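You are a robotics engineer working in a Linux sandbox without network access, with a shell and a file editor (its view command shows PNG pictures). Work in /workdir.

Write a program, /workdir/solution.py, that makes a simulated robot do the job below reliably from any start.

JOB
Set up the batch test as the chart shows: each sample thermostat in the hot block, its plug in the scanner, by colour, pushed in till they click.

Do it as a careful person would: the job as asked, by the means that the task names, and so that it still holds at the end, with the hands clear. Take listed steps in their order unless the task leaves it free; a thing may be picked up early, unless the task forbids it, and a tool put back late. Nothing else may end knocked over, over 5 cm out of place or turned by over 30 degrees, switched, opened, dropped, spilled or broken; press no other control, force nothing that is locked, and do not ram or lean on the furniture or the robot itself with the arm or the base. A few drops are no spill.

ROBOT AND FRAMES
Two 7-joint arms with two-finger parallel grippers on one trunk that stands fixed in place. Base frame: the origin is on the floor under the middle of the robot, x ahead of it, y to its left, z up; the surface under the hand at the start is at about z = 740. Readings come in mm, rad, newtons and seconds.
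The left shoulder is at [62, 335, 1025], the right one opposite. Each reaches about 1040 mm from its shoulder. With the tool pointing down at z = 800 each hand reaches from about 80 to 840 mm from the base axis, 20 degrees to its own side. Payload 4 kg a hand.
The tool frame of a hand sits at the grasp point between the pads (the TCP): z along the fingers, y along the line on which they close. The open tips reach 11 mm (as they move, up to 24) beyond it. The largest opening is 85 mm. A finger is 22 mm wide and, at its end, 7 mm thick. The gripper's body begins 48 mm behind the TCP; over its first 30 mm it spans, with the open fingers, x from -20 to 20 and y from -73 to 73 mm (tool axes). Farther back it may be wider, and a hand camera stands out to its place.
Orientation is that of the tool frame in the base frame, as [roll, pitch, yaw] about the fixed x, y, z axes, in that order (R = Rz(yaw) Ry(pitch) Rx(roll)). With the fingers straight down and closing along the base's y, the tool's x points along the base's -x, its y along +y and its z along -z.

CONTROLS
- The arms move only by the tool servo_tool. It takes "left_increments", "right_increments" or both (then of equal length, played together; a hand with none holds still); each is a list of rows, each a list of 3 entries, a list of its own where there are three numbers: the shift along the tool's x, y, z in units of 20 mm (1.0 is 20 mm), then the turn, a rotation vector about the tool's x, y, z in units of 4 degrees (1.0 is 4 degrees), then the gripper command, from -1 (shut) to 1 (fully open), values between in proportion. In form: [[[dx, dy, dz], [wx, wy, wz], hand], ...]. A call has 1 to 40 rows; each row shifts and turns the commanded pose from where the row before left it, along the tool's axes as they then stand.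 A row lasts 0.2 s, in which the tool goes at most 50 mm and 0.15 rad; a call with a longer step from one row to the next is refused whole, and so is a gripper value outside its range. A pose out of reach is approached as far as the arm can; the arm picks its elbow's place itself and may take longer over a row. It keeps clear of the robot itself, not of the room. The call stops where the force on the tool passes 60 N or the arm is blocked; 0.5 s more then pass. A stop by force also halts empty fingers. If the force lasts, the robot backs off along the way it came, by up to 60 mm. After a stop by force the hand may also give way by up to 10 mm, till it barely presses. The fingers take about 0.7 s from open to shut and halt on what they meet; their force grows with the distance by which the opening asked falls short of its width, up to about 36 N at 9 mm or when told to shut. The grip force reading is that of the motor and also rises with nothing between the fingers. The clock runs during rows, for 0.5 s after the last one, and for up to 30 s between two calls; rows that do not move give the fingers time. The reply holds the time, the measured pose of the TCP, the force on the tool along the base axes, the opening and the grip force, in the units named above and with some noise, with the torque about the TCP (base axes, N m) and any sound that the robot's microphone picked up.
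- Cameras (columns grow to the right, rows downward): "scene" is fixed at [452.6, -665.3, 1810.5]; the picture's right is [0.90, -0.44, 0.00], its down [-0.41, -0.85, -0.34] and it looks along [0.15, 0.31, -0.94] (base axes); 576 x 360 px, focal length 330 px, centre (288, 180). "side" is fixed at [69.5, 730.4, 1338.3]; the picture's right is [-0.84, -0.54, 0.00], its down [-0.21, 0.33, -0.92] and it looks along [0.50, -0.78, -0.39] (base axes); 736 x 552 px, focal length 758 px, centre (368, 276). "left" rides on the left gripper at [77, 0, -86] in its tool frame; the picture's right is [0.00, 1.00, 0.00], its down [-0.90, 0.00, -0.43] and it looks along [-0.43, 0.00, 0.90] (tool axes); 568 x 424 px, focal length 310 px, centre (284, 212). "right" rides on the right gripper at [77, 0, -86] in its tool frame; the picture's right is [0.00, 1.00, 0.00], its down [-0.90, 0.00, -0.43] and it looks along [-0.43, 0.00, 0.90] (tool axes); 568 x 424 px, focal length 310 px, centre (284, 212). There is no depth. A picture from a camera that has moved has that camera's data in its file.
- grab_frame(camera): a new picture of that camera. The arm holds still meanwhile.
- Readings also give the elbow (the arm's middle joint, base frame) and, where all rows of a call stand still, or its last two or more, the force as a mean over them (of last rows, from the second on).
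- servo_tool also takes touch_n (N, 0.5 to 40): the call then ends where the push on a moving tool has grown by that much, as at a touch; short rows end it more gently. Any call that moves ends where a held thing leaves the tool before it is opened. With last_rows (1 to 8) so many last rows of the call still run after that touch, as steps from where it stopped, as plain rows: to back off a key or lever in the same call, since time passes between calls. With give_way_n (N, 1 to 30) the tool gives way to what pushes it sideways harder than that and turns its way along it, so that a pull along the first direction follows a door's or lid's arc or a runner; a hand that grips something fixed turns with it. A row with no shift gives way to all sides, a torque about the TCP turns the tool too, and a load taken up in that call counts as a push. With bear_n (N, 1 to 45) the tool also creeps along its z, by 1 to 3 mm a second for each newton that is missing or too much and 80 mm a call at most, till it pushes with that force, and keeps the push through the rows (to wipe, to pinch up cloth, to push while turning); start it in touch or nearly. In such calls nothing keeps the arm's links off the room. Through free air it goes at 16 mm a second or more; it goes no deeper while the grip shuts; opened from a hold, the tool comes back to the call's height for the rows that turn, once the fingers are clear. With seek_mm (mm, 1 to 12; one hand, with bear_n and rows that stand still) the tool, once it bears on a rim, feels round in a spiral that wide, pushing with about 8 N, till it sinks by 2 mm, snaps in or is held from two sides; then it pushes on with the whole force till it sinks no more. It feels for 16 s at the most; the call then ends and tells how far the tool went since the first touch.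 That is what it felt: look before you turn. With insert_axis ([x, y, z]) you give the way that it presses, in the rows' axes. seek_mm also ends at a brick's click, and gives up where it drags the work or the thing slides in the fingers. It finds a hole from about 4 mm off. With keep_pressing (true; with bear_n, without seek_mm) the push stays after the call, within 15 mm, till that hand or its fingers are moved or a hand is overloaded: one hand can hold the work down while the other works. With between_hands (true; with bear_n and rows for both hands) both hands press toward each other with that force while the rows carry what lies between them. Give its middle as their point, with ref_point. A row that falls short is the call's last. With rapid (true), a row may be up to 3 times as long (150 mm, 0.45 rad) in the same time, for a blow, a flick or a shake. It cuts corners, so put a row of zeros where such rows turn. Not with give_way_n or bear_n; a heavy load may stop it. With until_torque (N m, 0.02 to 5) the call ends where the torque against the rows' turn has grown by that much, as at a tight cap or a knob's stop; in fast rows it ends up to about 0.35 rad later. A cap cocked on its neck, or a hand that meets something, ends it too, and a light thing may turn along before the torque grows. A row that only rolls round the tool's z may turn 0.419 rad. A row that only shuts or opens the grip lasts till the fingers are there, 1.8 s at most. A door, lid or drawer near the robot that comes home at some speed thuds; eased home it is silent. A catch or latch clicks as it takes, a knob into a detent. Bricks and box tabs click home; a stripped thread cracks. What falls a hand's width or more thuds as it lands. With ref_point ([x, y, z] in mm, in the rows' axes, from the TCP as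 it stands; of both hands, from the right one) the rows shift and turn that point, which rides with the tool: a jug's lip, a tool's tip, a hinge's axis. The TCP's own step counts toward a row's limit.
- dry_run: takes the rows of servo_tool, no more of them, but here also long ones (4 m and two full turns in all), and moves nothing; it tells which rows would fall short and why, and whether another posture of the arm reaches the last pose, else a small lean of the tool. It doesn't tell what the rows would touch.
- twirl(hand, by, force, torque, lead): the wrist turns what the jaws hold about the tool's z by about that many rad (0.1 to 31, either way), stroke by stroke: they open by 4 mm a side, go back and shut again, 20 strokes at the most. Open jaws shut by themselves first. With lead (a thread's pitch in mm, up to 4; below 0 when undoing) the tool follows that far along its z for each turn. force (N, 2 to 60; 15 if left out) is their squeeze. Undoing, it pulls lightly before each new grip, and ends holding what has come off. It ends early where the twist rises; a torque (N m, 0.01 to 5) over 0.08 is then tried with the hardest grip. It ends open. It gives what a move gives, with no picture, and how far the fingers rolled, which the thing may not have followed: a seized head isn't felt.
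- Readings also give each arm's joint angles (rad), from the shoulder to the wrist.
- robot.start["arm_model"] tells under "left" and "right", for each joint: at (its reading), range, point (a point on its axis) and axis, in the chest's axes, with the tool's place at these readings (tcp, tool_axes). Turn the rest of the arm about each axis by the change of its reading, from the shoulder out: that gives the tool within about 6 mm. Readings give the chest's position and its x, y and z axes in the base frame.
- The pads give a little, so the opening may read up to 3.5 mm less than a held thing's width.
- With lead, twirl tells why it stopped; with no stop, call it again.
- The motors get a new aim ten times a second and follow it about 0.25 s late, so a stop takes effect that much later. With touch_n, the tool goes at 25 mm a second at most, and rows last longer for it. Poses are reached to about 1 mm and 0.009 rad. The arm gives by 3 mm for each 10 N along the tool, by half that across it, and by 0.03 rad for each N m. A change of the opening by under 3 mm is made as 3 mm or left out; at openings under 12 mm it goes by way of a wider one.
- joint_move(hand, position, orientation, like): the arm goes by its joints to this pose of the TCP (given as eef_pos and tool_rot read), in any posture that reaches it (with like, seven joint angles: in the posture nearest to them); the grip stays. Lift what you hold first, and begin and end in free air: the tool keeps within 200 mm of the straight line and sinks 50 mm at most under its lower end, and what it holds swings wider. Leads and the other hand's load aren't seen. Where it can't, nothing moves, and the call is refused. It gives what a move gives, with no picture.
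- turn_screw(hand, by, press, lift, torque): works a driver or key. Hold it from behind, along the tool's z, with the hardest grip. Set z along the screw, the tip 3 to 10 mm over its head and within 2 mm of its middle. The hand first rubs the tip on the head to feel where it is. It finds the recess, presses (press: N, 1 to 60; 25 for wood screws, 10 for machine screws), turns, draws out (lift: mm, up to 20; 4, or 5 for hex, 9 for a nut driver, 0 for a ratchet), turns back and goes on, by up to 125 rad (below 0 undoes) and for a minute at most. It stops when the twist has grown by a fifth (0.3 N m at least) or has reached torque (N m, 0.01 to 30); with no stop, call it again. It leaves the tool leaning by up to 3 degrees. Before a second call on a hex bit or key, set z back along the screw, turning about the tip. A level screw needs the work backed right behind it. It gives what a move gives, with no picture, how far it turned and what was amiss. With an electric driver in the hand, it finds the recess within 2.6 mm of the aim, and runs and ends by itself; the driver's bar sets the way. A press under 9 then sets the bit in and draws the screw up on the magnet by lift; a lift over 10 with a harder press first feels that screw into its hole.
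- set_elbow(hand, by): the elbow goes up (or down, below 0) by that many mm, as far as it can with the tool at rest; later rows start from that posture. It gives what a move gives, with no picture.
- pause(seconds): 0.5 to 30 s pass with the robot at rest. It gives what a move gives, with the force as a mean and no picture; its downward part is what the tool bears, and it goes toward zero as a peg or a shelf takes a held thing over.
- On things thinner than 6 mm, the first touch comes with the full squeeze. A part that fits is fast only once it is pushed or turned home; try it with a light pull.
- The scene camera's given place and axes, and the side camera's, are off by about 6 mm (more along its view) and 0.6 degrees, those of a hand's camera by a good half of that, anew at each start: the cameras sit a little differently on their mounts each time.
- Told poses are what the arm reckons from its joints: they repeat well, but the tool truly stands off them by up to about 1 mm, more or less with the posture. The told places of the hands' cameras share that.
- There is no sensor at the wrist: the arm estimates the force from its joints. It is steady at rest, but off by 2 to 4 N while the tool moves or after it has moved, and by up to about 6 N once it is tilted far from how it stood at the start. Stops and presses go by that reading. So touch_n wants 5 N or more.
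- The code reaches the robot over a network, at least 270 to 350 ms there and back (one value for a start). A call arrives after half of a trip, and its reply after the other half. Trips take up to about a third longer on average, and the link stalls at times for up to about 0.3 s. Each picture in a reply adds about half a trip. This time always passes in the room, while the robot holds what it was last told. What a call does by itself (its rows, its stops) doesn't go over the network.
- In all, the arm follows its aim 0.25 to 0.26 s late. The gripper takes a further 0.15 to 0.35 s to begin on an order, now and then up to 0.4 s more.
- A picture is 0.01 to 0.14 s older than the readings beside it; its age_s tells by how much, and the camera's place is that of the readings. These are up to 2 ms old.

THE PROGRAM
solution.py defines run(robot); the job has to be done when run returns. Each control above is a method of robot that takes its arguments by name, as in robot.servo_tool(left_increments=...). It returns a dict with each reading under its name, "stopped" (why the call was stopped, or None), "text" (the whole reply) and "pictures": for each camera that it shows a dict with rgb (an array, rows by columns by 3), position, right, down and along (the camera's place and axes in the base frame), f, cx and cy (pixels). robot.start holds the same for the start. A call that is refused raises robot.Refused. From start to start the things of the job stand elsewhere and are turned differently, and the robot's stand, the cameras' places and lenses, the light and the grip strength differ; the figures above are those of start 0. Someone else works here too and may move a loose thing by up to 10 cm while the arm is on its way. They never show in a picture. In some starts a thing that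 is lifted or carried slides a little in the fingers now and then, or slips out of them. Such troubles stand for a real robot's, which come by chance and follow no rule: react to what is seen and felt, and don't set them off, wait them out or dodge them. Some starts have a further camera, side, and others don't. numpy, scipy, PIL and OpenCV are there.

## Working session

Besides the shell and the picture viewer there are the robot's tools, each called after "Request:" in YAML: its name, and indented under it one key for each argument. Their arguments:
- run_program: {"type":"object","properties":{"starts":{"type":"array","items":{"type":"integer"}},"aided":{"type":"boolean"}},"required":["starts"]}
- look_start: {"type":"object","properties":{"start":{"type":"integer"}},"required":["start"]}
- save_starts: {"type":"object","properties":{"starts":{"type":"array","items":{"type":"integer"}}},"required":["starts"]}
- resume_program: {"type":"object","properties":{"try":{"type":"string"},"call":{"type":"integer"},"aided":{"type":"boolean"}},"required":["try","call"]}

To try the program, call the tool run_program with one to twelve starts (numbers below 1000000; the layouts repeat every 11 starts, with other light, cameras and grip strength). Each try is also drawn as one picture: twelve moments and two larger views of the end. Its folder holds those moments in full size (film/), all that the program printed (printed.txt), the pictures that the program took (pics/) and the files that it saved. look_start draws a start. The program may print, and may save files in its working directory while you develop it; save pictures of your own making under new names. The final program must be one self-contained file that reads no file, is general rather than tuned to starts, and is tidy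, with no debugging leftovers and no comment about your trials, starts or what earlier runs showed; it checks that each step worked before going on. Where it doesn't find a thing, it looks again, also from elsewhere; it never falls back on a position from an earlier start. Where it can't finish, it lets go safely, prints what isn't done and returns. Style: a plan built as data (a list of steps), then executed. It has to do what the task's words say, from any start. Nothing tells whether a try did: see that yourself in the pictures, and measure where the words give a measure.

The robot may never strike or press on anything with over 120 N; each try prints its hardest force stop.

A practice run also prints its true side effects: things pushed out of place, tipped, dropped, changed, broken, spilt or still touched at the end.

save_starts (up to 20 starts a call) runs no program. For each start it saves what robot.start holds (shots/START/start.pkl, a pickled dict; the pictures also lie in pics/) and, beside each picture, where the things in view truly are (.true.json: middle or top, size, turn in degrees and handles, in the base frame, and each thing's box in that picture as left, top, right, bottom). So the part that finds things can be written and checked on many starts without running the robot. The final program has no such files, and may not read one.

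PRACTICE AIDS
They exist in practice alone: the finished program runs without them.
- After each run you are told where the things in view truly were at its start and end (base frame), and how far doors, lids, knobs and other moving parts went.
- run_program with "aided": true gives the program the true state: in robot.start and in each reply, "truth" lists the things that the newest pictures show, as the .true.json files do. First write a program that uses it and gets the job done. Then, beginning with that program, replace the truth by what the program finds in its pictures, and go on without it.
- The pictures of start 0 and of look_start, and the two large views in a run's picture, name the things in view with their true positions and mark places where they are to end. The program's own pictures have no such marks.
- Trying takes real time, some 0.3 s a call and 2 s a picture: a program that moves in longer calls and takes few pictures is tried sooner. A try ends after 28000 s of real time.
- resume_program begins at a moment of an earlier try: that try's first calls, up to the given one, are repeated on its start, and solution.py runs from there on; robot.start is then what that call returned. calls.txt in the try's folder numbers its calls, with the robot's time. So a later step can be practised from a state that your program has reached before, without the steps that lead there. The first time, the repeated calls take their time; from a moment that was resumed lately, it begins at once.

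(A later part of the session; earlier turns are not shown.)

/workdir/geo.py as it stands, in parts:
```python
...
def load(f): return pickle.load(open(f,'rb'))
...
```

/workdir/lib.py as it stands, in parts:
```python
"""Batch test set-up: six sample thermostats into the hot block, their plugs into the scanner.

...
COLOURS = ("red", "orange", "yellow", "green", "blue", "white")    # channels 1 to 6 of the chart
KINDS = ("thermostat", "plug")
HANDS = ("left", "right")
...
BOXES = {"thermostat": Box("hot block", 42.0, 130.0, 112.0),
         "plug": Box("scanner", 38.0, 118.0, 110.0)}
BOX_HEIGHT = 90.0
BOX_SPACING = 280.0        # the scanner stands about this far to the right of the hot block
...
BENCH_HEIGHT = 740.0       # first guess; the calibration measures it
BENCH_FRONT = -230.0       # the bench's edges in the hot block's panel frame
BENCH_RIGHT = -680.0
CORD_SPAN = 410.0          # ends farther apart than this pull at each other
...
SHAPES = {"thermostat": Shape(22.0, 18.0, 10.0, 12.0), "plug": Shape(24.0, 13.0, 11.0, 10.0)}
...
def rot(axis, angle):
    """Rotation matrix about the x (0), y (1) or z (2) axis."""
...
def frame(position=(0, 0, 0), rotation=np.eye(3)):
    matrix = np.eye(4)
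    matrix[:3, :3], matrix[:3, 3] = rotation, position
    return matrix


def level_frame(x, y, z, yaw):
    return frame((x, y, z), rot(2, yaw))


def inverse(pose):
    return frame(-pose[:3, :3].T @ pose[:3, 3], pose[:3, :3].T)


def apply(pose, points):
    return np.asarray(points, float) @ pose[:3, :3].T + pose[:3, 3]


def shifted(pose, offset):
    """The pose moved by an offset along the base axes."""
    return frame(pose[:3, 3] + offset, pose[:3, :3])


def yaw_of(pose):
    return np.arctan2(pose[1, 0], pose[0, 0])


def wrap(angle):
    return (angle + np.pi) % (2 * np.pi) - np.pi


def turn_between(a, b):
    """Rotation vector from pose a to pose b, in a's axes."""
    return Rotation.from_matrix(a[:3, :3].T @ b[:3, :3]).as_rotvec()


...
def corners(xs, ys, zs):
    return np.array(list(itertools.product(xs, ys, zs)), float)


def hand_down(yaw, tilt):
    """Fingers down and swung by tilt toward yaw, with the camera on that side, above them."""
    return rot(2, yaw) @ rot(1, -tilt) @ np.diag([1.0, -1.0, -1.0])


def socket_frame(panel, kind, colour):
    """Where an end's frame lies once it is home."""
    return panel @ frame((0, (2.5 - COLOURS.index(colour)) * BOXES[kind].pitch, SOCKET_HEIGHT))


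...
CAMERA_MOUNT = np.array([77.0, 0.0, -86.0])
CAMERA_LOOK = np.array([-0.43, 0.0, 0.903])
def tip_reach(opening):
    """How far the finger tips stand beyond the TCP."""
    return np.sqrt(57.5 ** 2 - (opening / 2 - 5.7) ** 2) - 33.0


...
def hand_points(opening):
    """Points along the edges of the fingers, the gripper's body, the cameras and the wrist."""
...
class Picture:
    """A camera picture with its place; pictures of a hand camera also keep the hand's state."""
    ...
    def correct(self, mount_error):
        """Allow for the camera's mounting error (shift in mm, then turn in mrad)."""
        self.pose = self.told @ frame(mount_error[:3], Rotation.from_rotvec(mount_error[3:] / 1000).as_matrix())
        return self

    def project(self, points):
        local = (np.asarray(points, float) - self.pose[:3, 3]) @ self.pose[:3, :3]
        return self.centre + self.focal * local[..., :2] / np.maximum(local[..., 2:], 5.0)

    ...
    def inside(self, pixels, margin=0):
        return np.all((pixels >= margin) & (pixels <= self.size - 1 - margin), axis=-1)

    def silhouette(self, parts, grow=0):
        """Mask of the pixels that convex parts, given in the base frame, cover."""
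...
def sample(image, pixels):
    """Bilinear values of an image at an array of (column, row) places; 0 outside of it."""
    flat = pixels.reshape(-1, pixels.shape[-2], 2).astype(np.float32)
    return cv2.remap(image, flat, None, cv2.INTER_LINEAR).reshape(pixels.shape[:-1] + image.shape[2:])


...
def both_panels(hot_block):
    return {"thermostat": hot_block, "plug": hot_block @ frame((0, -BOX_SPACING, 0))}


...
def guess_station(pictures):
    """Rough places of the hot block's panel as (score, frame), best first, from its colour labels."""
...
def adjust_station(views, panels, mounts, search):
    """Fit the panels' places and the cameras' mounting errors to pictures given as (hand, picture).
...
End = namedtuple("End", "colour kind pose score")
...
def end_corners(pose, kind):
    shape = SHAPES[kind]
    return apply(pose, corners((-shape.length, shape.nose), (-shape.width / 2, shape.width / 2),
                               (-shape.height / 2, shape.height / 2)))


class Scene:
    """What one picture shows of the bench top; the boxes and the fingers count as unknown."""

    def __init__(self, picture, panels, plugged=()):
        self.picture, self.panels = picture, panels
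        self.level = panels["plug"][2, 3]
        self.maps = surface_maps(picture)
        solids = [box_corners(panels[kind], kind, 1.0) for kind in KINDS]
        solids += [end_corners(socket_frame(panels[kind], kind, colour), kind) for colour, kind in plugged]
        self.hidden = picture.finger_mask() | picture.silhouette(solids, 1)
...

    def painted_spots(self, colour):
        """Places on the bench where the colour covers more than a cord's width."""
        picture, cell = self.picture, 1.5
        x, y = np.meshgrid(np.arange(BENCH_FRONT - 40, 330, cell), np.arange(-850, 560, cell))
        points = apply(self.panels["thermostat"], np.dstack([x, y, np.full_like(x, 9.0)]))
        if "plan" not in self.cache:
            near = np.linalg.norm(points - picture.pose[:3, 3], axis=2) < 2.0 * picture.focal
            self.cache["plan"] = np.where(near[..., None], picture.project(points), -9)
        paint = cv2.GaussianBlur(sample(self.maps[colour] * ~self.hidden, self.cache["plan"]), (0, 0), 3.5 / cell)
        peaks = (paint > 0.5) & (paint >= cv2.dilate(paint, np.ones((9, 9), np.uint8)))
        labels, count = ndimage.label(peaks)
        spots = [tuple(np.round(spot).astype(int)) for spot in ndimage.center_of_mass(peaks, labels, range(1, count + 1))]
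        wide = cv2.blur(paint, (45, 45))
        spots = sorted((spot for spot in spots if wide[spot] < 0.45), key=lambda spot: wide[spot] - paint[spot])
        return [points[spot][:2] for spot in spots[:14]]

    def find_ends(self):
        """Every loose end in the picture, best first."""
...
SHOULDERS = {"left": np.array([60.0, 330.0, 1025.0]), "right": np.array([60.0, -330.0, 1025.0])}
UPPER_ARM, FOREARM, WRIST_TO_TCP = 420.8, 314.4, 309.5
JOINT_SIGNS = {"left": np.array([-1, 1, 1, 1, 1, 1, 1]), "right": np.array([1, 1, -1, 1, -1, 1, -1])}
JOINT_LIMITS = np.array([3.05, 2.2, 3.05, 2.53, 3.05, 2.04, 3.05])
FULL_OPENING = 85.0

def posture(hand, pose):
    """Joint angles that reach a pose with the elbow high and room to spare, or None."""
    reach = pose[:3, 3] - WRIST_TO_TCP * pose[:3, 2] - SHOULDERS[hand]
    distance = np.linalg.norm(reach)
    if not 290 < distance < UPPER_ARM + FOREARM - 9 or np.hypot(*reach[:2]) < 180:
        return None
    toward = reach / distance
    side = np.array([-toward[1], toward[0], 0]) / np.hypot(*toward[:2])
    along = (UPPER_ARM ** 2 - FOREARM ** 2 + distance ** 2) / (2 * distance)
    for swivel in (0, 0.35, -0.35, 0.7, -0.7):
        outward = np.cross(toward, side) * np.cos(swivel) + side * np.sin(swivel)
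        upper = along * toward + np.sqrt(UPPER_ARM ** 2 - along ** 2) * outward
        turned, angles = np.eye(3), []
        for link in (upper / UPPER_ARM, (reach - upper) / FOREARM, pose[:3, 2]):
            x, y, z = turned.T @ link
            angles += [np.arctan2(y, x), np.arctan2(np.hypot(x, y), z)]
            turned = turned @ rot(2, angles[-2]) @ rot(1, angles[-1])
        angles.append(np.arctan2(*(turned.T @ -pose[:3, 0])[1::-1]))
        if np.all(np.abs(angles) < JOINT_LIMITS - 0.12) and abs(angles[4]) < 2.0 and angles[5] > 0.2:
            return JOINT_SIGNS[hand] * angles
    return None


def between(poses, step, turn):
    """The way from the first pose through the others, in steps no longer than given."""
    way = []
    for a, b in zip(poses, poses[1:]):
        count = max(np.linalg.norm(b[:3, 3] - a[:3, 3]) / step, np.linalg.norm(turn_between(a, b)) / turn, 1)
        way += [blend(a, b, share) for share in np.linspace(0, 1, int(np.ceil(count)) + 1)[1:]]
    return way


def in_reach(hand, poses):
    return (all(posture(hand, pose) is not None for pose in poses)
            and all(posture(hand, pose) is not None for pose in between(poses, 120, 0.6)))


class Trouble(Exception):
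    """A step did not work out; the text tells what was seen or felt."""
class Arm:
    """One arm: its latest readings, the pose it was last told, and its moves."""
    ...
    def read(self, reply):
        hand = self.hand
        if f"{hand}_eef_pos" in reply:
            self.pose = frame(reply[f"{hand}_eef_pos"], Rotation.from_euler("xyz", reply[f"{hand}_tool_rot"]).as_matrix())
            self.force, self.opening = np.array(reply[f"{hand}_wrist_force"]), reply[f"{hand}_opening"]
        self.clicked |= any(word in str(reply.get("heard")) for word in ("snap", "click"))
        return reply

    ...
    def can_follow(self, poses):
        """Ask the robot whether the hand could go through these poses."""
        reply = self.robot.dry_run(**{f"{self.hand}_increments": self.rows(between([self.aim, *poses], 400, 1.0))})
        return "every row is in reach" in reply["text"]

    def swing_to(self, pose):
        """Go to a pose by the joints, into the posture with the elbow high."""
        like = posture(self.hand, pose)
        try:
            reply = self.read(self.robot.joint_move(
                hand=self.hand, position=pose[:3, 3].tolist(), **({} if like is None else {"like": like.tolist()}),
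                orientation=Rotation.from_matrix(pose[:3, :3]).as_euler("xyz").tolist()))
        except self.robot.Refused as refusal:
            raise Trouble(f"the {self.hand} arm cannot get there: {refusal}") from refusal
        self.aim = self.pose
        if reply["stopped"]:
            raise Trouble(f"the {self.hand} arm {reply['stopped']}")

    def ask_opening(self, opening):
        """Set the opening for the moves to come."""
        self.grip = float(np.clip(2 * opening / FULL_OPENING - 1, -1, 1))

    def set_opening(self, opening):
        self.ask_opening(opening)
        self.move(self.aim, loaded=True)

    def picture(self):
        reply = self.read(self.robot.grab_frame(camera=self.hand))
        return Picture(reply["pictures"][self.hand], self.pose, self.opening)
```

```bash
cd /workdir && python3 - <<'E'
s=open('src/p3_arm.py').read()
a=s.index('def posture('); b=s.index('def between(')
s=s[:a]+'''def postures(hand, pose):
    """The postures that reach a pose with the elbow high and room to spare, as (strain, joint angles)."""
    reach = pose[:3, 3] - WRIST_TO_TCP * pose[:3, 2] - SHOULDERS[hand]
    distance = np.linalg.norm(reach)
    if not 280 < distance < UPPER_ARM + FOREARM - 9 or np.hypot(*reach[:2]) < 180:
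        return
    toward = reach / distance
    side = np.array([-toward[1], toward[0], 0]) / np.hypot(*toward[:2])
    along = (UPPER_ARM ** 2 - FOREARM ** 2 + distance ** 2) / (2 * distance)
    for swivel in (0, 0.3, -0.3, 0.6, -0.6, 0.9, -0.9):
        outward = np.cross(toward, side) * np.cos(swivel) + side * np.sin(swivel)
        upper = along * toward + np.sqrt(UPPER_ARM ** 2 - along ** 2) * outward
        turned, angles = np.eye(3), []
        for link in (upper / UPPER_ARM, (reach - upper) / FOREARM, pose[:3, 2]):
            x, y, z = turned.T @ link
            angles += [np.arctan2(y, x), np.arctan2(np.hypot(x, y), z)]
            turned = turned @ rot(2, angles[-2]) @ rot(1, angles[-1])
        angles = np.append(angles, np.arctan2(*(turned.T @ -pose[:3, 0])[1::-1]))
        for joints in (angles, wrap(angles * [1, 1, 1, 1, 1, -1, 1] + [0, 0, 0, 0, np.pi, 0, np.pi])):
            if np.all(np.abs(joints) < JOINT_LIMITS - 0.1):
                yield 2 * swivel ** 2 + joints[4] ** 2 + 0.3 * joints[6] ** 2, JOINT_SIGNS[hand] * joints


'''+s[b:]
s=s.replace('''    return (all(posture(hand, pose) is not None for pose in poses)
            and all(posture(hand, pose) is not None for pose in between(poses, 120, 0.6)))''',
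'''    """Whether the hand reaches these poses and the way between them."""
    return (all(any(postures(hand, pose)) for pose in poses)
            and all(any(postures(hand, pose)) for pose in between(poses, 120, 0.6)))''')
s=s.replace('''        like = posture(self.hand, pose)
        try:
            reply = self.read(self.robot.joint_move(
                hand=self.hand, position=pose[:3, 3].tolist(), **({} if like is None else {"like": like.tolist()}),
''','''        _, like = min(postures(self.hand, pose), key=lambda entry: entry[0], default=(0, np.zeros(7)))
        try:
            reply = self.read(self.robot.joint_move(
                hand=self.hand, position=pose[:3, 3].tolist(), like=like.tolist(),
''')
open('src/p3_arm.py','w').write(s)

s=open('src/p2_ends.py').read()
s=s.replace('''class Scene:
''','''PLAN_CELL = 1.5
PLAN = np.dstack(np.meshgrid(np.arange(BENCH_FRONT - 40, 330, PLAN_CELL), np.arange(BENCH_RIGHT - 40, 560, PLAN_CELL), [0.0]))


class Scene:
''')
a=s.index('    def painted_spots'); b=s.index('        peaks = ')
s=s[:a]+'''    def from_above(self, values, height):
        """A map of the picture laid out on the plan of the bench; 0 where it is hidden or far off."""
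        if height not in self.cache:
            points = apply(self.panels["thermostat"], PLAN + (0, 0, height))
            near = np.linalg.norm(points - self.picture.pose[:3, 3], axis=2) < 1.6 * self.picture.focal
            self.cache[height] = np.where(near[..., None], self.picture.project(points), -9)
        return sample((values * ~self.hidden).astype(np.float32), self.cache[height])

    def cords(self, ends):
        """Which cells of the plan are in view, and which of them have a cord on them."""
        free = ~self.picture.silhouette([end_corners(end.pose, end.kind) for end in ends], 3)
        paint = np.max([self.maps[colour] for colour in COLOURS], axis=0)
        return self.from_above(np.ones_like(paint), 2.0) > 0.9, self.from_above(paint * free, 2.0) > 0.4

    def painted_spots(self, colour):
        """Places on the bench where the colour covers more than a cord's width."""
        paint = cv2.GaussianBlur(self.from_above(self.maps[colour], 9.0), (0, 0), 3.5 / PLAN_CELL)
'''+s[b:]
s=s.replace('peaks = (paint > 0.5) &','peaks = (paint > 0.45) &')
s=s.replace('return [points[spot][:2] for spot in spots[:14]]','return [apply(self.panels["thermostat"], PLAN[spot])[:2] for spot in spots[:14]]')
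open('src/p2_ends.py','w').write(s)
E
cat > src/p4_bench.py <<'E'
# ----------------------------------------------------------------------------- what is known of the bench

HOVER = 70.0               # height of the last look above a grasp
CARRY_HEIGHT = 62.0
APPROACH_GAP = 7.0         # between a nose and the panel before it is pushed in

Move = namedtuple("Move", "hand end tool opening route home")


def other_kind(kind):
    return KINDS[1 - KINDS.index(kind)]


def block_distance(points, low, high):
    """Distance of each point from a block that lies along the axes."""
    return np.linalg.norm(np.maximum(np.maximum(np.subtract(low, points), np.subtract(points, high)), 0), axis=-1)


def end_outline(kind):
    """Points on the body, nose and boot of an end."""
    shape = SHAPES[kind]
    body = corners(np.linspace(-shape.length, 0, 6), np.linspace(-0.5, 0.5, 4) * shape.width, np.array([-0.3, 0.5]) * shape.height)
    nose = corners((shape.nose / 2, shape.nose), np.array([-1, 0, 1]) * (8 if kind == "thermostat" else 2), (2,))
    return np.vstack([body, nose, corners((-shape.length - 4, -shape.length - 8), (-2, 2), (2,))])


OUTLINES = {kind: end_outline(kind) for kind in KINDS}


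def grip_on(pose, kind, swing, tilt, back):
    """The tool's pose for an end: turned by swing from its nose, and farther back than it need be by back."""
    shape, heading = SHAPES[kind], yaw_of(pose) + swing
    ahead = np.array([np.cos(heading), np.sin(heading), 0])
    if swing == 0:
        tips = pose[:3, 3] - (3 + back + 11 * np.cos(tilt)) * ahead
    else:
        tips = apply(pose, (-shape.length / 2 - back, 0, 0)) + 11 * np.sin(tilt) * np.cos(tilt) * ahead
    rotation = hand_down(heading, tilt)
    tips[2] = pose[2, 3] - shape.height / 2 + 0.8 + 11 * np.sin(tilt)
    return frame(tips - tip_reach(shape.width) * rotation[:, 2], rotation)


def carried(move, poses):
    """The tool's poses that bring the end it holds to these poses."""
    hold = inverse(move.end.pose) @ move.tool
    return [pose @ hold for pose in poses]


class Bench:
    """Where the boxes, the loose ends and the cords were last seen, and the moves that follow from it."""

    def __init__(self, hot_block):
        self.panels = both_panels(hot_block)
        self.ends, self.plugged = {}, set()
        self.cords = np.zeros(PLAN.shape[:2], bool)

    def place(self, x, y, z, yaw=0.0):
        """A level frame given in the hot block's panel frame."""
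        return self.panels["thermostat"] @ level_frame(x, y, z, yaw)

    def spot(self, pose):
        """A frame's x, y, z and yaw in the hot block's panel frame."""
        local = inverse(self.panels["thermostat"]) @ pose
        return (*local[:3, 3], yaw_of(local))

    def socket(self, colour, kind):
        return socket_frame(self.panels[kind], kind, colour)

    def note(self, picture):
        """Take in a picture; returns the loose ends that it shows, by colour and kind."""
        scene = Scene(picture, self.panels, self.plugged)
        found = {end[:2]: end for end in scene.find_ends() if end[:2] not in self.plugged}
        for name, end in list(self.ends.items()):
            pixels = picture.project(end_corners(end.pose, end.kind))
            near = np.linalg.norm(end.pose[:3, 3] - picture.pose[:3, 3]) < picture.focal
            if near and picture.inside(pixels, 10).all() and sample(scene.hidden.astype(np.float32), pixels).max() == 0:
                del self.ends[name]
        self.ends.update(found)
        seen, cords = scene.cords(found.values())
        self.cords[seen] = cords[seen]
        return found

    def room(self, points):
        """How far the nearest of these points is from a box, the chart or an end that is plugged in."""
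        least = np.inf
        for kind, box in BOXES.items():
            local = apply(inverse(self.panels[kind]), points)
            least = min(least, block_distance(local, (0, -box.half_width, 0), (box.depth, box.half_width, BOX_HEIGHT)).min())
        for colour, kind in self.plugged:
            local, shape = apply(inverse(self.socket(colour, kind)), points), SHAPES[kind]
            least = min(least, block_distance(local, (-shape.length - 8, -shape.width / 2, -50), (0, shape.width / 2, 6)).min())
        local = apply(inverse(self.panels["thermostat"]), points)
        local[:, 0] -= 0.45 * np.maximum(local[:, 2] - 100, 0)
        return min(least, block_distance(local, (150, -375, 0), (500, 95, 380)).min())

    def things_near(self, pose, radius, but):
        """Points on the cords, and on the loose ends other than the named one, round a place."""
        cords = apply(self.panels["thermostat"], PLAN[self.cords] + (0, 0, 3))
        ends = [apply(end.pose, OUTLINES[end.kind]) for name, end in self.ends.items() if name != but]
        return [points[np.linalg.norm(points[:, :2] - pose[:2, 3], axis=1) < radius]
                for points in (cords, np.vstack(ends + [np.zeros((0, 3))]))]

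    @staticmethod
    def clutter(things, tool, opening, kind):
        """How much of these things the fingers would meet as they come down and shut."""
        counts = []
        for points in things:
            x, y, z = np.abs(apply(inverse(tool), points).T * [[1], [1], [1]])
            depth = tip_reach(opening) - apply(inverse(tool), points)[:, 2]
            counts.append(np.sum((x < 12.5) & (y > SHAPES[kind].width / 2 - 2) & (depth > -2.5)
                                 & (y < opening / 2 + 11 + 0.4 * depth)))
        return counts[0] + 6 * counts[1]

    def grips(self, end, swings, tilts):
        """Ways to take an end that keep the hand off the boxes, as (cost, clutter, tool, opening), best first."""
        things, options = self.things_near(end.pose, 70, end[:2]), []
        for swing, tilt, back, gap in itertools.product(swings, tilts, (0, 4), (7, 4)):
            tool = grip_on(end.pose, end.kind, np.radians(swing), np.radians(tilt), back)
            opening = 2 * (np.abs(apply(inverse(tool) @ end.pose, OUTLINES[end.kind])[:, 1]).max() + gap)
            if (back == 0 or tilt <= 25) and self.room(apply(tool, hand_points(opening))) > 4:
                clutter = self.clutter(things, tool, opening, end.kind)
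                cost = abs(tilt - 20) / 5 + min(abs(swing), 200 - abs(swing)) / 8 + back + (7 - gap) / 2 + clutter
                options.append((cost, clutter, tool, opening))
        return sorted(options, key=lambda option: option[0])

    def route_home(self, end, lane):
        """The way of an end from the bench, along a lane in front of the boxes, to before its socket."""
        x, y, _, yaw = self.spot(end.pose)
        socket = self.socket(*end[:2])
        socket_y = self.spot(socket)[1]
        outward = 20 * np.sign(y + BOX_SPACING / 2) * (x > -30 and abs(y + BOX_SPACING / 2) > 270)
        route = [self.place(x, y, CARRY_HEIGHT, yaw)]
        if x > -60 or abs(y - socket_y) > 150:
            route += [self.place(lane if abs(y - socket_y) > 150 else -70, y + outward, CARRY_HEIGHT, yaw)]
        route += [self.place(lane if abs(y - socket_y) > 150 else -70, socket_y, CARRY_HEIGHT)]
        return route + [socket @ frame((-SHAPES[end.kind].nose - APPROACH_GAP, 0, 0))]

    def trails_freely(self, end, route):
        """Whether the lead's other end, drawn along by the cord, keeps away from the boxes."""
        other = self.ends.get((end.colour, other_kind(end.kind)))
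        if other is None:
            return True
        place = start = apply(other.pose, (-10, 0, 0))
        for pose in between([end.pose] + route, 15, 1.0):
            pull = (pose[:3, 3] - place) * (1, 1, 0)
            length = np.linalg.norm(pull)
            place = place + pull * max(0, 1 - CORD_SPAN / length)
            if length > CORD_SPAN - 40 and self.room(place + np.linspace(0, 0.5, 12)[:, None] * pull) < 5:
                return False
        return np.linalg.norm(place - start) < 15 or self.room(place[None]) > min(50, self.room(start[None]))

    def moves_home(self, end, hands, lanes=(-130, -180)):
        """Ways to carry an end straight to its socket, as (clutter, move), best first."""
        routes = [route for route in (self.route_home(end, lane) for lane in lanes) if self.trails_freely(end, route)]
        beyond = self.socket(*end[:2]) @ frame((12, 0, 0))
        for _, clutter, tool, opening in self.grips(end, (0,), (15, 20, 25, 30, 35, 40, 45)):
            for hand, route in itertools.product(hands, routes or [self.route_home(end, lanes[0])]):
                move = Move(hand, end, tool, opening, route, True)
                if in_reach(hand, [shifted(tool, (0, 0, HOVER)), tool] + carried(move, route + [beyond])):
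                    yield clutter, move

    def free_places(self, end, hands):
        """Places in front of the boxes from which an end could be carried home, best first."""
        x, y, _, yaw = self.spot(end.pose)
        name, side = (end.colour, other_kind(end.kind)), 1 if end.kind == "thermostat" else -1
        other = self.socket(*name) if name in self.plugged else self.ends.get(name, end).pose
        things, options = self.things_near(end.pose, 600, end[:2]), []
        yaws = {yaw, *(np.clip(yaw, -limit, limit) for limit in (1.6, 0.8, 0.0))}
        for new_x, new_y, new_yaw in itertools.product((-80, -100, -120, -140, -160), y + np.arange(-240, 241, 20), yaws):
            pose = self.place(new_x, new_y, SHAPES[end.kind].height / 2, new_yaw)
            crossing = max(0, 50 - side * (new_y - self.spot(other)[1])) * (name in self.ends)
            stretch = max(0, np.linalg.norm(pose[:3, 3] - other[:3, 3]) - CORD_SPAN + 20)
            middle = apply(pose, (-12, 0, 0))
            crowd = [np.sum(np.maximum(0, 1 - np.linalg.norm(points - middle, axis=1) / 45)) for points in things]
            if BENCH_RIGHT + 80 < new_y < 400 and np.hypot(new_x - x, new_y - y) + 60 * abs(new_yaw - yaw) > 30:
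                options.append((np.hypot(new_x - x, new_y - y) + 60 * abs(new_yaw - yaw) + abs(new_x + 115)
                                + 3 * crossing + 2 * stretch + 3 * crowd[0] + 20 * crowd[1], pose))
        for _, pose in sorted(options, key=lambda option: option[0])[:150]:
            if any(self.moves_home(end._replace(pose=pose), hands)):
                yield pose

    def moves_aside(self, end, hands):
        """Ways to shift an end to a better place, as (clutter, move), best first."""
        places = list(itertools.islice(self.free_places(end, hands), 4))
        swings = (0, 20, -20, 40, -40, 60, -60, 180, 160, -160, 140, -140, 120, -120)
        for _, clutter, tool, opening in self.grips(end, swings, (0, 15, 25, 35, 45, 55)):
            for hand, place in itertools.product(hands, places):
                x, y, _, yaw = self.spot(end.pose)
                route = [shifted(end.pose, (0, 0, 25)), self.place(min(x, -70), y, 30, yaw),
                         shifted(place, (0, 0, 25)), shifted(place, (0, 0, 1.5))]
                move = Move(hand, end, tool, opening, route, False)
                way = [shifted(tool, (0, 0, HOVER)), tool] + carried(move, route)
                if in_reach(hand, way) and all(self.room(apply(pose, hand_points(opening))) > 2
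                                               for pose in between(way, 40, 0.4)):
                    yield clutter, move

    def next_move(self, name, hands):
        """The move that gets the named end, or first its lead's other end, nearer to being plugged in."""
        end, other = self.ends[name], self.ends.get((name[0], other_kind(name[1])))
        clutter, move = next(self.moves_home(end, hands), (np.inf, None))
        if move is None or clutter > 3:
            less, aside = next(self.moves_aside(end, hands), (np.inf, None))
            return aside if less < clutter - 3 else move
        if not self.trails_freely(end, move.route):
            return next(self.moves_aside(other, hands), (0, move))[1]
        return move

    def awkwardness(self, name):
        """How ill it suits to plug in the named end next."""
        if name not in self.ends:
            return 0.0 if (name[0], other_kind(name[1])) in self.plugged else 900.0
        end, partner = self.ends[name], (name[0], other_kind(name[1]))
        x, y, _, _ = self.spot(end.pose)
        socket_y = self.spot(self.socket(*name))[1]
        cost = np.hypot(x + 200, y + BOX_SPACING / 2) * (partner not in self.plugged)
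        if partner in self.ends:
            side = 1 if end.kind == "thermostat" else -1
            slack = CORD_SPAN - side * (socket_y - self.spot(self.ends[partner].pose)[1])
            cost += np.clip(slack, 0, 200) + 2000 * (slack > CORD_SPAN - 60)
        for other_name, other in self.ends.items():
            other_x, other_y, _, _ = self.spot(other.pose @ frame((-10, 0, 0)))
            cost += 300 * (other_name != name and -110 < other_x < 0 and abs(other_y - socket_y) < 50)
        return cost + 20 * min(15, min((option[1] for option in self.grips(end, (0,), (20, 35))), default=5))


E
cat > src/p5_job.py <<'E'
# ----------------------------------------------------------------------------- doing the job

SAFE_HEIGHT = BENCH_HEIGHT + 150
SURVEY_SPOTS = ((-110, -20), (-110, -300), (-70, -530), (90, -530), (-70, 240), (90, 250))
PUSH_LIMIT = 48.0

Step = namedtuple("Step", "action name")


def view_of(target, distance, heading, tilt):
    """The tool's pose from which its camera sees a place just ahead of the fingers."""
    rotation = hand_down(heading, tilt)
    sight = rotation @ rot(1, 0.15) @ CAMERA_LOOK
    return frame(target - distance * sight - rotation @ CAMERA_MOUNT, rotation)


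def parking_place(hand):
    side = 1 if hand == "left" else -1
    return frame((330, side * 600, 1060), hand_down(side * 0.4, 0))


class Job:
    """The actions that the plan is made of."""

    def __init__(self, robot):
        self.robot, self.bench = robot, None
        self.arms = {hand: Arm(robot, hand) for hand in HANDS}
        self.mounts = {hand: np.zeros(6) for hand in HANDS}
        self.views, self.calibrated, self.parked, self.working = [], set(), set(), "right"

    # ------------------------------------------------------------------ getting about

    def hands(self):
        """Both hands, the one at work first."""
        return sorted(HANDS, key=lambda hand: hand != self.working)

    def travel(self, hand, pose):
        """Bring an empty hand to a pose, over the top of everything, with the other one out of the way."""
        for other in HANDS:
            if other != hand:
                self.park(other)
        self.parked.discard(hand)
        self.working = hand
        self.fly(self.arms[hand], pose)
        return self.arms[hand]

    def fly(self, arm, pose):
        def raised(low):
            high = shifted(low, (0, 0, max(0, SAFE_HEIGHT - low[2, 3])))
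            if self.bench is None:
                return [high]
            return [high, shifted(high, -max(0, self.bench.spot(low)[0]) * self.bench.panels["plug"][:3, 0])]

        arm.ask_opening(FULL_OPENING)
        leaving, arriving = raised(arm.aim), raised(pose)[::-1]
        way = [pose] if np.linalg.norm(pose[:2, 3] - arm.aim[:2, 3]) < 50 else leaving + arriving + [pose]
        if not arm.can_follow(way):
            arm.move(*leaving)
            arm.swing_to(arriving[0])
            way = arriving + [pose]
        stopped = arm.move(*way)
        if stopped:
            raise Trouble(f"the {arm.hand} hand did not get to its place: {stopped}")

    def park(self, hand):
        if hand not in self.parked:
            self.fly(self.arms[hand], parking_place(hand))
            self.parked.add(hand)

    # ------------------------------------------------------------------ looking

    def find_boxes(self):
        """Place the boxes roughly, from whichever cameras show them."""
        guesses = guess_station([Picture(data) for data in self.robot.start["pictures"].values()])
        for hand in HANDS:
            self.arms[hand].swing_to(parking_place(hand))
            self.parked.add(hand)
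        self.bench = Bench(guesses[0][1])

    def calibrate(self, hand):
        """Measure the boxes' places, and how the hand's camera sits, from several sides."""
        if hand in self.calibrated:
            return
        bench, count = self.bench, 0
        kinds = sorted(KINDS, key=lambda kind: np.linalg.norm(bench.panels[kind][:3, 3] - SHOULDERS[hand]))
        for kind in kinds if not self.calibrated else kinds[:1]:
            panel = bench.panels[kind]
            for swing, tilts in ((55, (30, 45)), (20, (55, 45)), (-20, (55, 45)), (-55, (30, 45)), (0, (15, 25, 35))):
                poses = [view_of(apply(panel, (0, y, 80)), 200, yaw_of(panel) + np.radians(swing), np.radians(tilt))
                         for y in (0, 50, -50) for tilt in tilts]
                pose = next((pose for pose in poses if in_reach(hand, [pose])), None)
                if pose is not None and (kind == kinds[0] or abs(swing) == 20):
                    self.views.append((hand, self.travel(hand, pose).picture()))
                    count += 1
        for search in (16, 6, 3):
            bench.panels, self.mounts, marks, misfit = adjust_station(self.views, bench.panels, self.mounts, search)
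            print("calibration", hand, count, marks, round(misfit, 2), np.round(self.mounts[hand], 1),
                  [np.round([*panel[:3, 3], np.degrees(yaw_of(panel))], 2) for panel in bench.panels.values()])
        if misfit > 0.8 or min(marks.values()) < 8:
            raise Trouble("the labels of the boxes are not where the fixed cameras put them")
        self.calibrated.add(hand)

    def look_from(self, hand, pose):
        self.calibrate(hand)
        return self.bench.note(self.travel(hand, pose).picture().correct(self.mounts[hand]))

    def look_at(self, x, y, distance, swing=0.0):
        """Look down on a spot of the bench; returns the loose ends in view."""
        target = self.bench.place(x, y, 0)[:3, 3]
        for tilt, hand in itertools.product((20, 30, 40, 50), self.hands()):
            heading = np.arctan2(*(target - SHOULDERS[hand])[1::-1])
            pose = view_of(target, distance, heading + swing, np.radians(tilt))
            if in_reach(hand, [pose]) and self.bench.room(apply(pose, hand_points(FULL_OPENING))) > 25:
                return self.look_from(hand, pose)
        return {}

    def survey(self):
        self.calibrate("right")
        for x, y in SURVEY_SPOTS:
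            self.look_at(x, y, 300)

    def search(self, name):
        """Look for a loose end, first where its cord would let it lie, then everywhere and from other sides."""
        partner = (name[0], other_kind(name[1]))
        if name in self.bench.ends:
            return
        near = self.bench.spot(self.bench.socket(*name))
        spots = sorted(SURVEY_SPOTS, key=lambda spot: np.hypot(spot[0] + 100, spot[1] - near[1]))
        for swing, (x, y) in itertools.product((0.0, 0.8, -0.8), spots):
            if name in self.look_at(x, y, 300 if swing == 0 else 240, swing):
                return
        raise Trouble("it is nowhere to be seen")

    # ------------------------------------------------------------------ handling an end

    def line_up(self, name):
        """Hover over the end that is to be moved next, until a look from there confirms the move."""
        move = None
        for _ in range(6):
            self.search(name)
            previous, move = move, self.bench.next_move(name, self.hands())
            if move is None:
                raise Trouble("no hand can get at it")
            if (previous and previous.hand == move.hand and previous.end[:2] == move.end[:2] and move.end[:2] in seen
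                    and np.linalg.norm(previous.tool[:3, 3] - move.tool[:3, 3]) < 35
                    and np.linalg.norm(turn_between(previous.tool, move.tool)) < 0.5):
                return move
            seen = self.look_from(move.hand, shifted(move.tool, (0, 0, HOVER)))
            if move.end[:2] not in seen:
                x, y, _, _ = self.bench.spot(move.end.pose)
                self.bench.ends.pop(move.end[:2], None)
                self.look_at(x, y, 280)
        raise Trouble("it does not stay in sight")

    def pick_up(self, move):
        """Grip the end and lift it a little.  Returns the move with the grip as it came out."""
        arm, shape = self.arms[move.hand], SHAPES[move.end.kind]
        way = [move.tool] + carried(move, move.route)
        if not arm.can_follow(way):
            arm.swing_to(shifted(move.tool, (0, 0, HOVER)))
            if not arm.can_follow(way):
                raise Trouble("the arm could not carry it")
        arm.ask_opening(move.opening)
        arm.move(shifted(move.tool, (0, 0, 40)), step=10)
        stopped = arm.move(shifted(move.tool, (0, 0, 14)), step=15) or arm.move(move.tool, step=4, touch_n=8)
        if stopped and arm.pose[2, 3] > move.tool[2, 3] + 2.5:
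            raise Trouble("the fingers met something on the way down")
        arm.set_opening(0)
        if not (shape.height - 2.5 < arm.opening < (shape.width + 1.5 if move.home else 45)):
            raise Trouble(f"the fingers shut to {arm.opening:.1f} mm on it")
        centred = (inverse(arm.pose) @ move.end.pose)[1, 3]
        return move._replace(tool=shifted(arm.pose, centred * arm.pose[:3, 1]))

    def carry(self, move):
        arm = self.arms[move.hand]
        stopped = arm.move(*carried(move, move.route), step=20, turn=0.1)
        if stopped or arm.opening < 6:
            raise Trouble(f"on the way: {stopped or 'it slipped out'}")

    def push_home(self, move):
        """Push the held end into its socket until it clicks."""
        arm, shape = self.arms[move.hand], SHAPES[move.end.kind]
        socket = self.bench.socket(*move.end[:2])
        home = carried(move, [socket @ frame((0, 0, 0.3))])[0]
        arm.clicked = False
        arm.picture()
        arm.move(shifted(home, -(shape.nose + 2) * socket[:3, 0]), step=3)
        arm.move(shifted(home, -(shape.nose - 4) * socket[:3, 0]), step=2, loaded=True)
        for _ in range(16):
            offset, force = socket[:3, :3].T @ (arm.pose[:3, 3] - home[:3, 3]), socket[:3, :3].T @ arm.force
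            print("   push", np.round(offset, 1), np.round(force, 1), arm.opening, arm.clicked)
            if arm.clicked or -force[0] > PUSH_LIMIT or offset[0] > 3 or (offset[0] < 1 - shape.nose and -force[0] > 20):
                break
            ease = np.sign(force[1:]) * np.maximum(np.abs(force[1:]) - 2, 0) / 5
            arm.move(shifted(arm.aim, socket[:3, :3] @ (3, *np.clip(ease, -1.5, 1.5))), step=2, loaded=True)
        arm.move(arm.pose, step=5, loaded=True)
        if not arm.clicked:
            arm.picture()
            raise Trouble("it did not click")

    def let_go(self, arm, kind):
        arm.set_opening(max(arm.opening, SHAPES[kind].width) + 10)
        arm.move(arm.aim @ frame((0, 0, -25)), shifted(arm.aim @ frame((0, 0, -25)), (0, 0, 30)), step=15)

    def plug_in(self, colour, kind):
        name = (colour, kind)
        for _ in range(4):
            move = self.line_up(name)
            print(name, "move", move.hand, move.end[:2], "home" if move.home else "aside", np.round(self.bench.spot(move.end.pose), 2),
                  "tilt %.0f" % np.degrees(np.arccos(-move.tool[2, 2])), "swing %.0f" % np.degrees(wrap(yaw_of(move.tool) - yaw_of(move.end.pose))),
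                  "opening %.0f" % move.opening, np.round(self.bench.spot(move.route[-1]), 2))
            try:
                move = self.pick_up(move)
                self.carry(move)
                if move.home:
                    self.push_home(move)
            finally:
                self.let_go(self.arms[move.hand], move.end.kind)
            if move.home:
                self.bench.plugged.add(name)
                del self.bench.ends[name]
                self.look_from(move.hand, view_of(self.bench.socket(*name)[:3, 3], 200, yaw_of(self.bench.panels[kind]), np.radians(30)))
                return
            self.bench.ends[move.end[:2]] = move.end._replace(pose=shifted(move.route[-1], (0, 0, -1.5)))
        raise Trouble("it found no place to be taken from")


def run(robot):
    job = Job(robot)
    job.find_boxes()
    job.survey()
    todo = [(name, 0) for name in itertools.product(COLOURS, KINDS)]
    while todo:
        todo.sort(key=lambda entry: job.bench.awkwardness(entry[0]) + 400 * entry[1])
        print("order", [(name[0][0] + name[1][0], round(job.bench.awkwardness(name))) for name, _ in todo])
        name, failures = todo.pop(0)
        try:
            job.plug_in(*name)
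        except Trouble as trouble:
            print("TROUBLE", name, trouble)
            if failures < 1:
                todo.append((name, failures + 1))
    for hand in HANDS:
        job.park(hand)
E
cat > dev_tail.py <<'E'


# ============================================================================= development only
import pickle as _pickle, sys as _sys, traceback as _traceback
_plain_run = run


class _Logged:
    def __init__(self, robot):
        self._robot, self.start, self.Refused, self.n, self.pics, self.log = robot, robot.start, robot.Refused, 0, 0, []

    def __getattr__(self, name):
        def call(**k):
            reply = getattr(self._robot, name)(**k)
            self.n += 1
            names, f = [], _sys._getframe(1)
            while f and f.f_code.co_name != "run":
                names.append(f.f_code.co_name); f = f.f_back
            self.log.append((self.n, name, names[::-1], k, {a: b for a, b in reply.items() if a not in ("pictures", "text")}))
            hand = k.get("hand") or k.get("camera") or ("left" if "left_increments" in k else "right")
            if name == "dry_run":
                if "every row" not in reply["text"]:
                    print("   .%d dry_run" % self.n, names[1], reply["text"][:260])
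            elif name == "grab_frame":
                self.pics += 1
                pic = dict(reply["pictures"][k["camera"]]); pic["state"] = self.log[-1][4]; pic["names"] = names; pic["hand"] = hand
                job = _JOB[0]
                if job.bench is not None:
                    pic["job"] = dict(panels=job.bench.panels, mounts=job.mounts, plugged=set(job.bench.plugged), ends={a: tuple(b) for a, b in job.bench.ends.items()})
                pic["rgb"] = cv2.imencode(".png", np.asarray(pic["rgb"]))[1]
                _pickle.dump(pic, open("p%03d.pkl" % self.n, "wb"))
                print("   .%d picture" % self.n, hand, "/".join(names[::-1][:4]), reply.get("time"))
            elif reply.get("stopped") or reply.get("heard") or name == "joint_move" or "pick_up" in names[:3] and "set_opening" in names:
                print("   .%d" % self.n, name, hand, "/".join(names[::-1]), reply.get("time"), reply.get(hand + "_eef_pos"), reply.get(hand + "_opening"),
                      reply.get(hand + "_joint angles") if name == "joint_move" else reply.get(hand + "_wrist_force"), str(reply.get("stopped"))[:150], reply.get("heard"))
            return reply
        return call


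_JOB = []
_plain_init = Job.__init__


def _init(self, robot):
    _JOB[:] = [self]
    _plain_init(self, robot)


Job.__init__ = _init


def run(robot):
    np.set_printoptions(suppress=True, linewidth=200)
    logged = _Logged(robot)
    try:
        _plain_run(logged)
    except Exception:
        print(_traceback.format_exc())
    finally:
        _pickle.dump(logged.log, open("log.pkl", "wb"))
E
cat > build.sh <<'E'
#!/bin/sh
cd /workdir && cat src/p*.py > lib.py
if [ "$1" = final ]; then cp lib.py solution.py; else cat lib.py dev_tail.py > solution.py; fi
E
./build.sh; python3 -c "import solution"
```

```text
(no output)
```

```bash
cd /workdir && cat > t10.py <<'E'
from lib import *
import pickle,json,glob,time,sys
np.set_printoptions(precision=0,suppress=True,linewidth=170)
P={0:(724.5,-195.6,0),1:(725,52,0),2:(585,-438,-45),5:(585,-438,-45),3:(656,-368,-45),8:(656,-368,-45),4:(724,153,0),9:(724,153,0),6:(725,102,0),7:(725,102,0),10:(725,102,0)}
def bench_of(i):
    x,y,a=P[i%11]; b=Bench(level_frame(x,y,740,np.radians(a)))
    for f in glob.glob(f'shots/{i}/pics/*.true.json'):
        for t in json.load(open(f))['things']:
            c,k=t['name'].split()[0],t['name'].split()[-1]
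            if k in KINDS:
                s=SHAPES[k]; b.ends[c,k]=End(c,k,level_frame(*t['centre'][:2],740+s.height/2,np.radians(t['yaw']+90))@frame(((s.length-s.nose)/2,0,0)),1)
    return b
if __name__=='__main__':
  for i in range(11):
    b=bench_of(i); hands=['right','left']; t0=time.time(); out=[]
    todo=list(b.ends)
    while todo:
        todo.sort(key=b.awkwardness); name=todo.pop(0)
        for _ in range(4):
            m=b.next_move(name,hands)
            if m is None: out.append('!!'+name[0][0]+name[1][0]); break
            hands.sort(key=lambda h:h!=m.hand)
            s='%s%s:%s%.0f'%(m.end.colour[0],m.end.kind[0],m.hand[0].upper(),np.degrees(np.arccos(-m.tool[2,2])))
            o=(m.end.colour,other_kind(m.end.kind))
            if o in b.ends:
                pose=b.ends[o].pose; place=apply(pose,(-10,0,0)); yaw=yaw_of(pose)
                for p in between([m.end.pose]+m.route,15,1):
                    pull=(p[:3,3]-place)*(1,1,0); L=np.linalg.norm(pull)
                    if L>CORD_SPAN+1: place=place+pull*(1-CORD_SPAN/L); yaw=np.arctan2(-pull[1],-pull[0])
                b.ends[o]=b.ends[o]._replace(pose=level_frame(*place,yaw)@frame((10,0,0)))
            if m.home: out.append(s); b.plugged.add(name); del b.ends[name]; break
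            q=b.spot(m.route[-1]); p=b.spot(m.end.pose)
            out.append('['+s+' sw%.0f (%.0f,%.0f)->(%.0f,%.0f,%.0f)]'%(np.degrees(wrap(yaw_of(m.tool)-yaw_of(m.end.pose))),p[0],p[1],q[0],q[1],np.degrees(q[3])))
            b.ends[m.end[:2]]=m.end._replace(pose=shifted(m.route[-1],(0,0,-1.5)))
    print(i,'%.1fs'%(time.time()-t0),' '.join(out))
E
python3 t10.py
```

```text
0 3.3s bt:R20 bp:R20 rp:R20 rt:R20 [op:R25 sw40 (-46,-326)->(-100,-246,-92)] op:R20 [ot:R15 sw-60 (-34,92)->(-80,92,85)] ot:R20 gt:R20 [gp:R15 sw20 (-55,-434)->(-100,-394,-80)] gp:R20 [yp:L35 sw-40 (97,164)->(-100,144,-3)] [yt:L25 sw0 (99,208)->(-80,208,-3)] yp:R20 yt:R20
1 2.2s rp:R20 bt:R20 bp:R20 rt:L20 [ot:L35 sw-40 (-44,97)->(-100,17,92)] [op:L45 sw40 (-32,-321)->(-80,-321,-85)] ot:L20 op:R20 yp:L35 yt:L15 [gp:R15 sw0 (29,-558)->(-100,-578,39)] gt:R20 gp:R20
2 25.2s bp:R15 bt:R20 [ot:R25 sw-40 (-42,43)->(-100,-37,82)] ot:R20 op:R15 [rp:R15 sw0 (-50,151)->(-120,-49,-1)] rp:R20 rt:R20 !!yp [gt:R15 sw-180 (-55,-531)->(-120,-291,0)] gt:L45 gp:R15 yt:R20
3 18.5s bp:R15 bt:R20 [op:R15 sw20 (-62,-402)->(-100,-322,-89)] ot:R15 op:R20 !!yp [gt:R15 sw-180 (96,-564)->(-120,-384,0)] [gp:R15 sw0 (108,-605)->(-80,-445,17)] gt:L45 gp:R20 !!rp [yt:R25 sw20 (35,234)->(-100,254,-13)] yt:R20 !!rt
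4 3.1s gt:R20 [gp:R25 sw20 (-50,-433)->(-100,-433,-79)] gp:R20 yp:L20 yt:L20 [bt:L25 sw-120 (-39,81)->(-100,21,78)] bt:L20 [op:R15 sw0 (-64,-377)->(-80,-297,-87)] ot:L20 op:L20 bp:R20 !!rp [rt:L25 sw-60 (110,196)->(-100,216,32)] rt:L20
5 20.4s ot:R20 op:R15 bp:R15 bt:R20 [rp:R15 sw0 (-81,131)->(-120,-49,6)] rp:R20 rt:R20 [gt:R15 sw-180 (142,-515)->(-120,-315,-7)] [gp:R15 sw0 (136,-559)->(-100,-439,-7)] gt:L45 gp:R15 !!yp yt:R20
6 3.0s ot:L20 op:R20 bt:R20 bp:R20 [gp:R15 sw0 (41,-549)->(-100,-569,-35)] gt:R20 gp:R20 [rt:L15 sw0 (87,259)->(-100,279,26)] rp:L20 rt:L20 [yp:L15 sw0 (28,211)->(-100,191,33)] [yt:L15 sw0 (4,248)->(-100,248,33)] yp:R20 yt:L20
7 1.4s ot:L20 op:L20 bt:L20 bp:R20 yp:R20 yt:L20 rp:L20 rt:L20 [gp:R25 sw0 (143,-521)->(-100,-541,-26)] gt:R20 gp:R20
8 12.7s ot:R20 op:R20 [bp:R35 sw20 (-40,-316)->(-100,-256,-79)] bp:R15 bt:R20 [gt:R15 sw-180 (-49,-508)->(-120,-388,0)] gt:L45 gp:R20 !!yp !!rp rt:R15 [yt:R55 sw60 (149,313)->(-120,333,-37)] yt:L45
9 1.8s op:R20 ot:L20 bp:R20 bt:R20 gt:R20 gp:R20 yp:L20 yt:L20 [rp:L25 sw-40 (61,169)->(-100,149,-3)] [rt:L15 sw0 (64,213)->(-80,213,-3)] rp:L20 rt:L20
10 2.3s bt:R20 ot:L20 op:L20 bp:R20 gt:R20 gp:R20 yp:L25 [yt:L25 sw-20 (-52,152)->(-100,112,79)] yt:L20 [rp:L35 sw-20 (152,178)->(-100,158,-4)] [rt:L25 sw0 (155,222)->(-80,222,-3)] rp:L20 rt:L20
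```

```bash
cd /workdir && python3 - <<'E'
s=open('src/p4_bench.py').read()
a=s.index('    def moves_home'); b=s.index('    def free_places')
s=s[:a]+'''    def moves_home(self, end, hands):
        """Ways to carry an end straight to its socket, as (clutter, move), best first."""
        routes = [self.route_home(end, lane) for lane in (-130, -180, -75)]
        beyond = self.socket(*end[:2]) @ frame((12, 0, 0))
        grips = self.grips(end, (0,), (15, 20, 25, 30, 35, 40, 45))
        for choice in ([route for route in routes if self.trails_freely(end, route)], routes):
            for (_, clutter, tool, opening), hand, route in itertools.product(grips, hands, choice):
                move = Move(hand, end, tool, opening, route, True)
                if in_reach(hand, [shifted(tool, (0, 0, HOVER)), tool] + carried(move, route + [beyond])):
                    yield clutter, move

'''+s[b:]
s=s.replace("self.room(place[None]) > min(50, self.room(start[None]))","self.room(place[None]) > min(65, self.room(start[None]))")
open('src/p4_bench.py','w').write(s)
E
./build.sh; python3 t10.py
```

```text
0 2.7s bt:R20 bp:R20 rp:R20 rt:R20 [op:R25 sw40 (-46,-326)->(-100,-246,-92)] op:R20 [ot:R15 sw-60 (-34,92)->(-80,92,85)] ot:R20 gt:R20 gp:R20 [yp:L35 sw-40 (97,164)->(-100,144,-3)] [yt:L25 sw0 (99,208)->(-80,208,-3)] yp:R20 yt:R20
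1 2.2s rp:R20 bt:R20 bp:R20 rt:L20 [ot:L35 sw-40 (-44,97)->(-100,17,92)] [op:L45 sw40 (-32,-321)->(-80,-321,-85)] ot:L20 op:R20 yp:L35 yt:L20 [gp:R15 sw0 (29,-558)->(-100,-578,39)] gt:R20 gp:R20
2 2.7s bp:R15 bt:R20 [ot:R25 sw-40 (-42,43)->(-100,-37,82)] [op:R15 sw0 (-100,-373)->(-120,-393,-92)] ot:R20 op:R15 rp:R20 rt:R20 [yt:R15 sw0 (22,233)->(-100,253,-4)] yp:R15 yt:R20 [gp:R15 sw0 (-31,-568)->(-100,-588,33)] gt:R15 gp:R15
3 3.3s bp:R15 bt:R20 [op:R15 sw20 (-62,-402)->(-100,-322,-89)] ot:R15 op:R20 [yt:R25 sw20 (35,234)->(-100,254,-13)] yp:R20 yt:R20 [gp:R15 sw0 (108,-605)->(-100,-585,17)] gt:R15 gp:R20 !!rp !!rt
4 3.1s gt:R20 gp:R20 [yt:L15 sw0 (20,323)->(-100,343,-12)] yp:L20 yt:L20 [bt:L25 sw-120 (-39,81)->(-100,21,78)] bt:L20 [op:R15 sw0 (-64,-377)->(-80,-297,-87)] ot:L20 op:L20 bp:R20 !!rp [rt:L25 sw-60 (110,196)->(-100,216,32)] rt:L20
5 3.0s ot:R20 op:R15 bp:R15 bt:R20 rp:R20 rt:R20 [gp:R15 sw0 (136,-559)->(-100,-579,-7)] gt:R15 gp:R15 [yp:R35 sw-20 (120,194)->(-100,174,10)] [yt:R15 sw0 (112,237)->(-80,237,10)] [yt:R15 sw0 (-80,237)->(-120,237,10)] yp:R15 yt:R20
6 2.9s ot:L20 op:R20 bt:R20 bp:R20 [gp:R15 sw0 (41,-549)->(-100,-569,-35)] gt:R20 gp:R20 [rt:L15 sw0 (87,259)->(-100,279,26)] rp:L20 rt:L20 [yp:L15 sw0 (28,211)->(-100,191,33)] [yt:L15 sw0 (4,248)->(-100,248,33)] yp:R20 yt:L20
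7 1.3s ot:L20 op:L20 bt:L20 bp:R20 yp:R20 yt:L20 rp:L20 rt:L20 [gp:R25 sw0 (143,-521)->(-100,-541,-26)] gt:R20 gp:R20
8 4.0s ot:R20 op:R20 [bp:R35 sw20 (-40,-316)->(-100,-256,-79)] bp:R15 bt:R20 gt:R15 [gp:R15 sw20 (-64,-439)->(-100,-399,-96)] gp:R20 [yp:R35 sw60 (123,279)->(-100,199,-37)] [yt:R55 sw60 (149,313)->(-100,293,-37)] yp:R15 yt:R20 !!rp rt:R15
9 1.8s op:R20 ot:L20 bp:R20 bt:R20 gt:R20 gp:R20 yp:L20 yt:L20 [rp:L25 sw-40 (61,169)->(-100,149,-3)] [rt:L15 sw0 (64,213)->(-80,213,-3)] rp:L20 rt:L20
10 1.9s bt:R20 ot:L20 op:L20 bp:R20 gt:R20 gp:R20 yp:L25 yt:L20 [rp:L35 sw-20 (152,178)->(-100,158,-4)] [rt:L25 sw0 (155,222)->(-80,222,-3)] rp:L20 rt:L20
```

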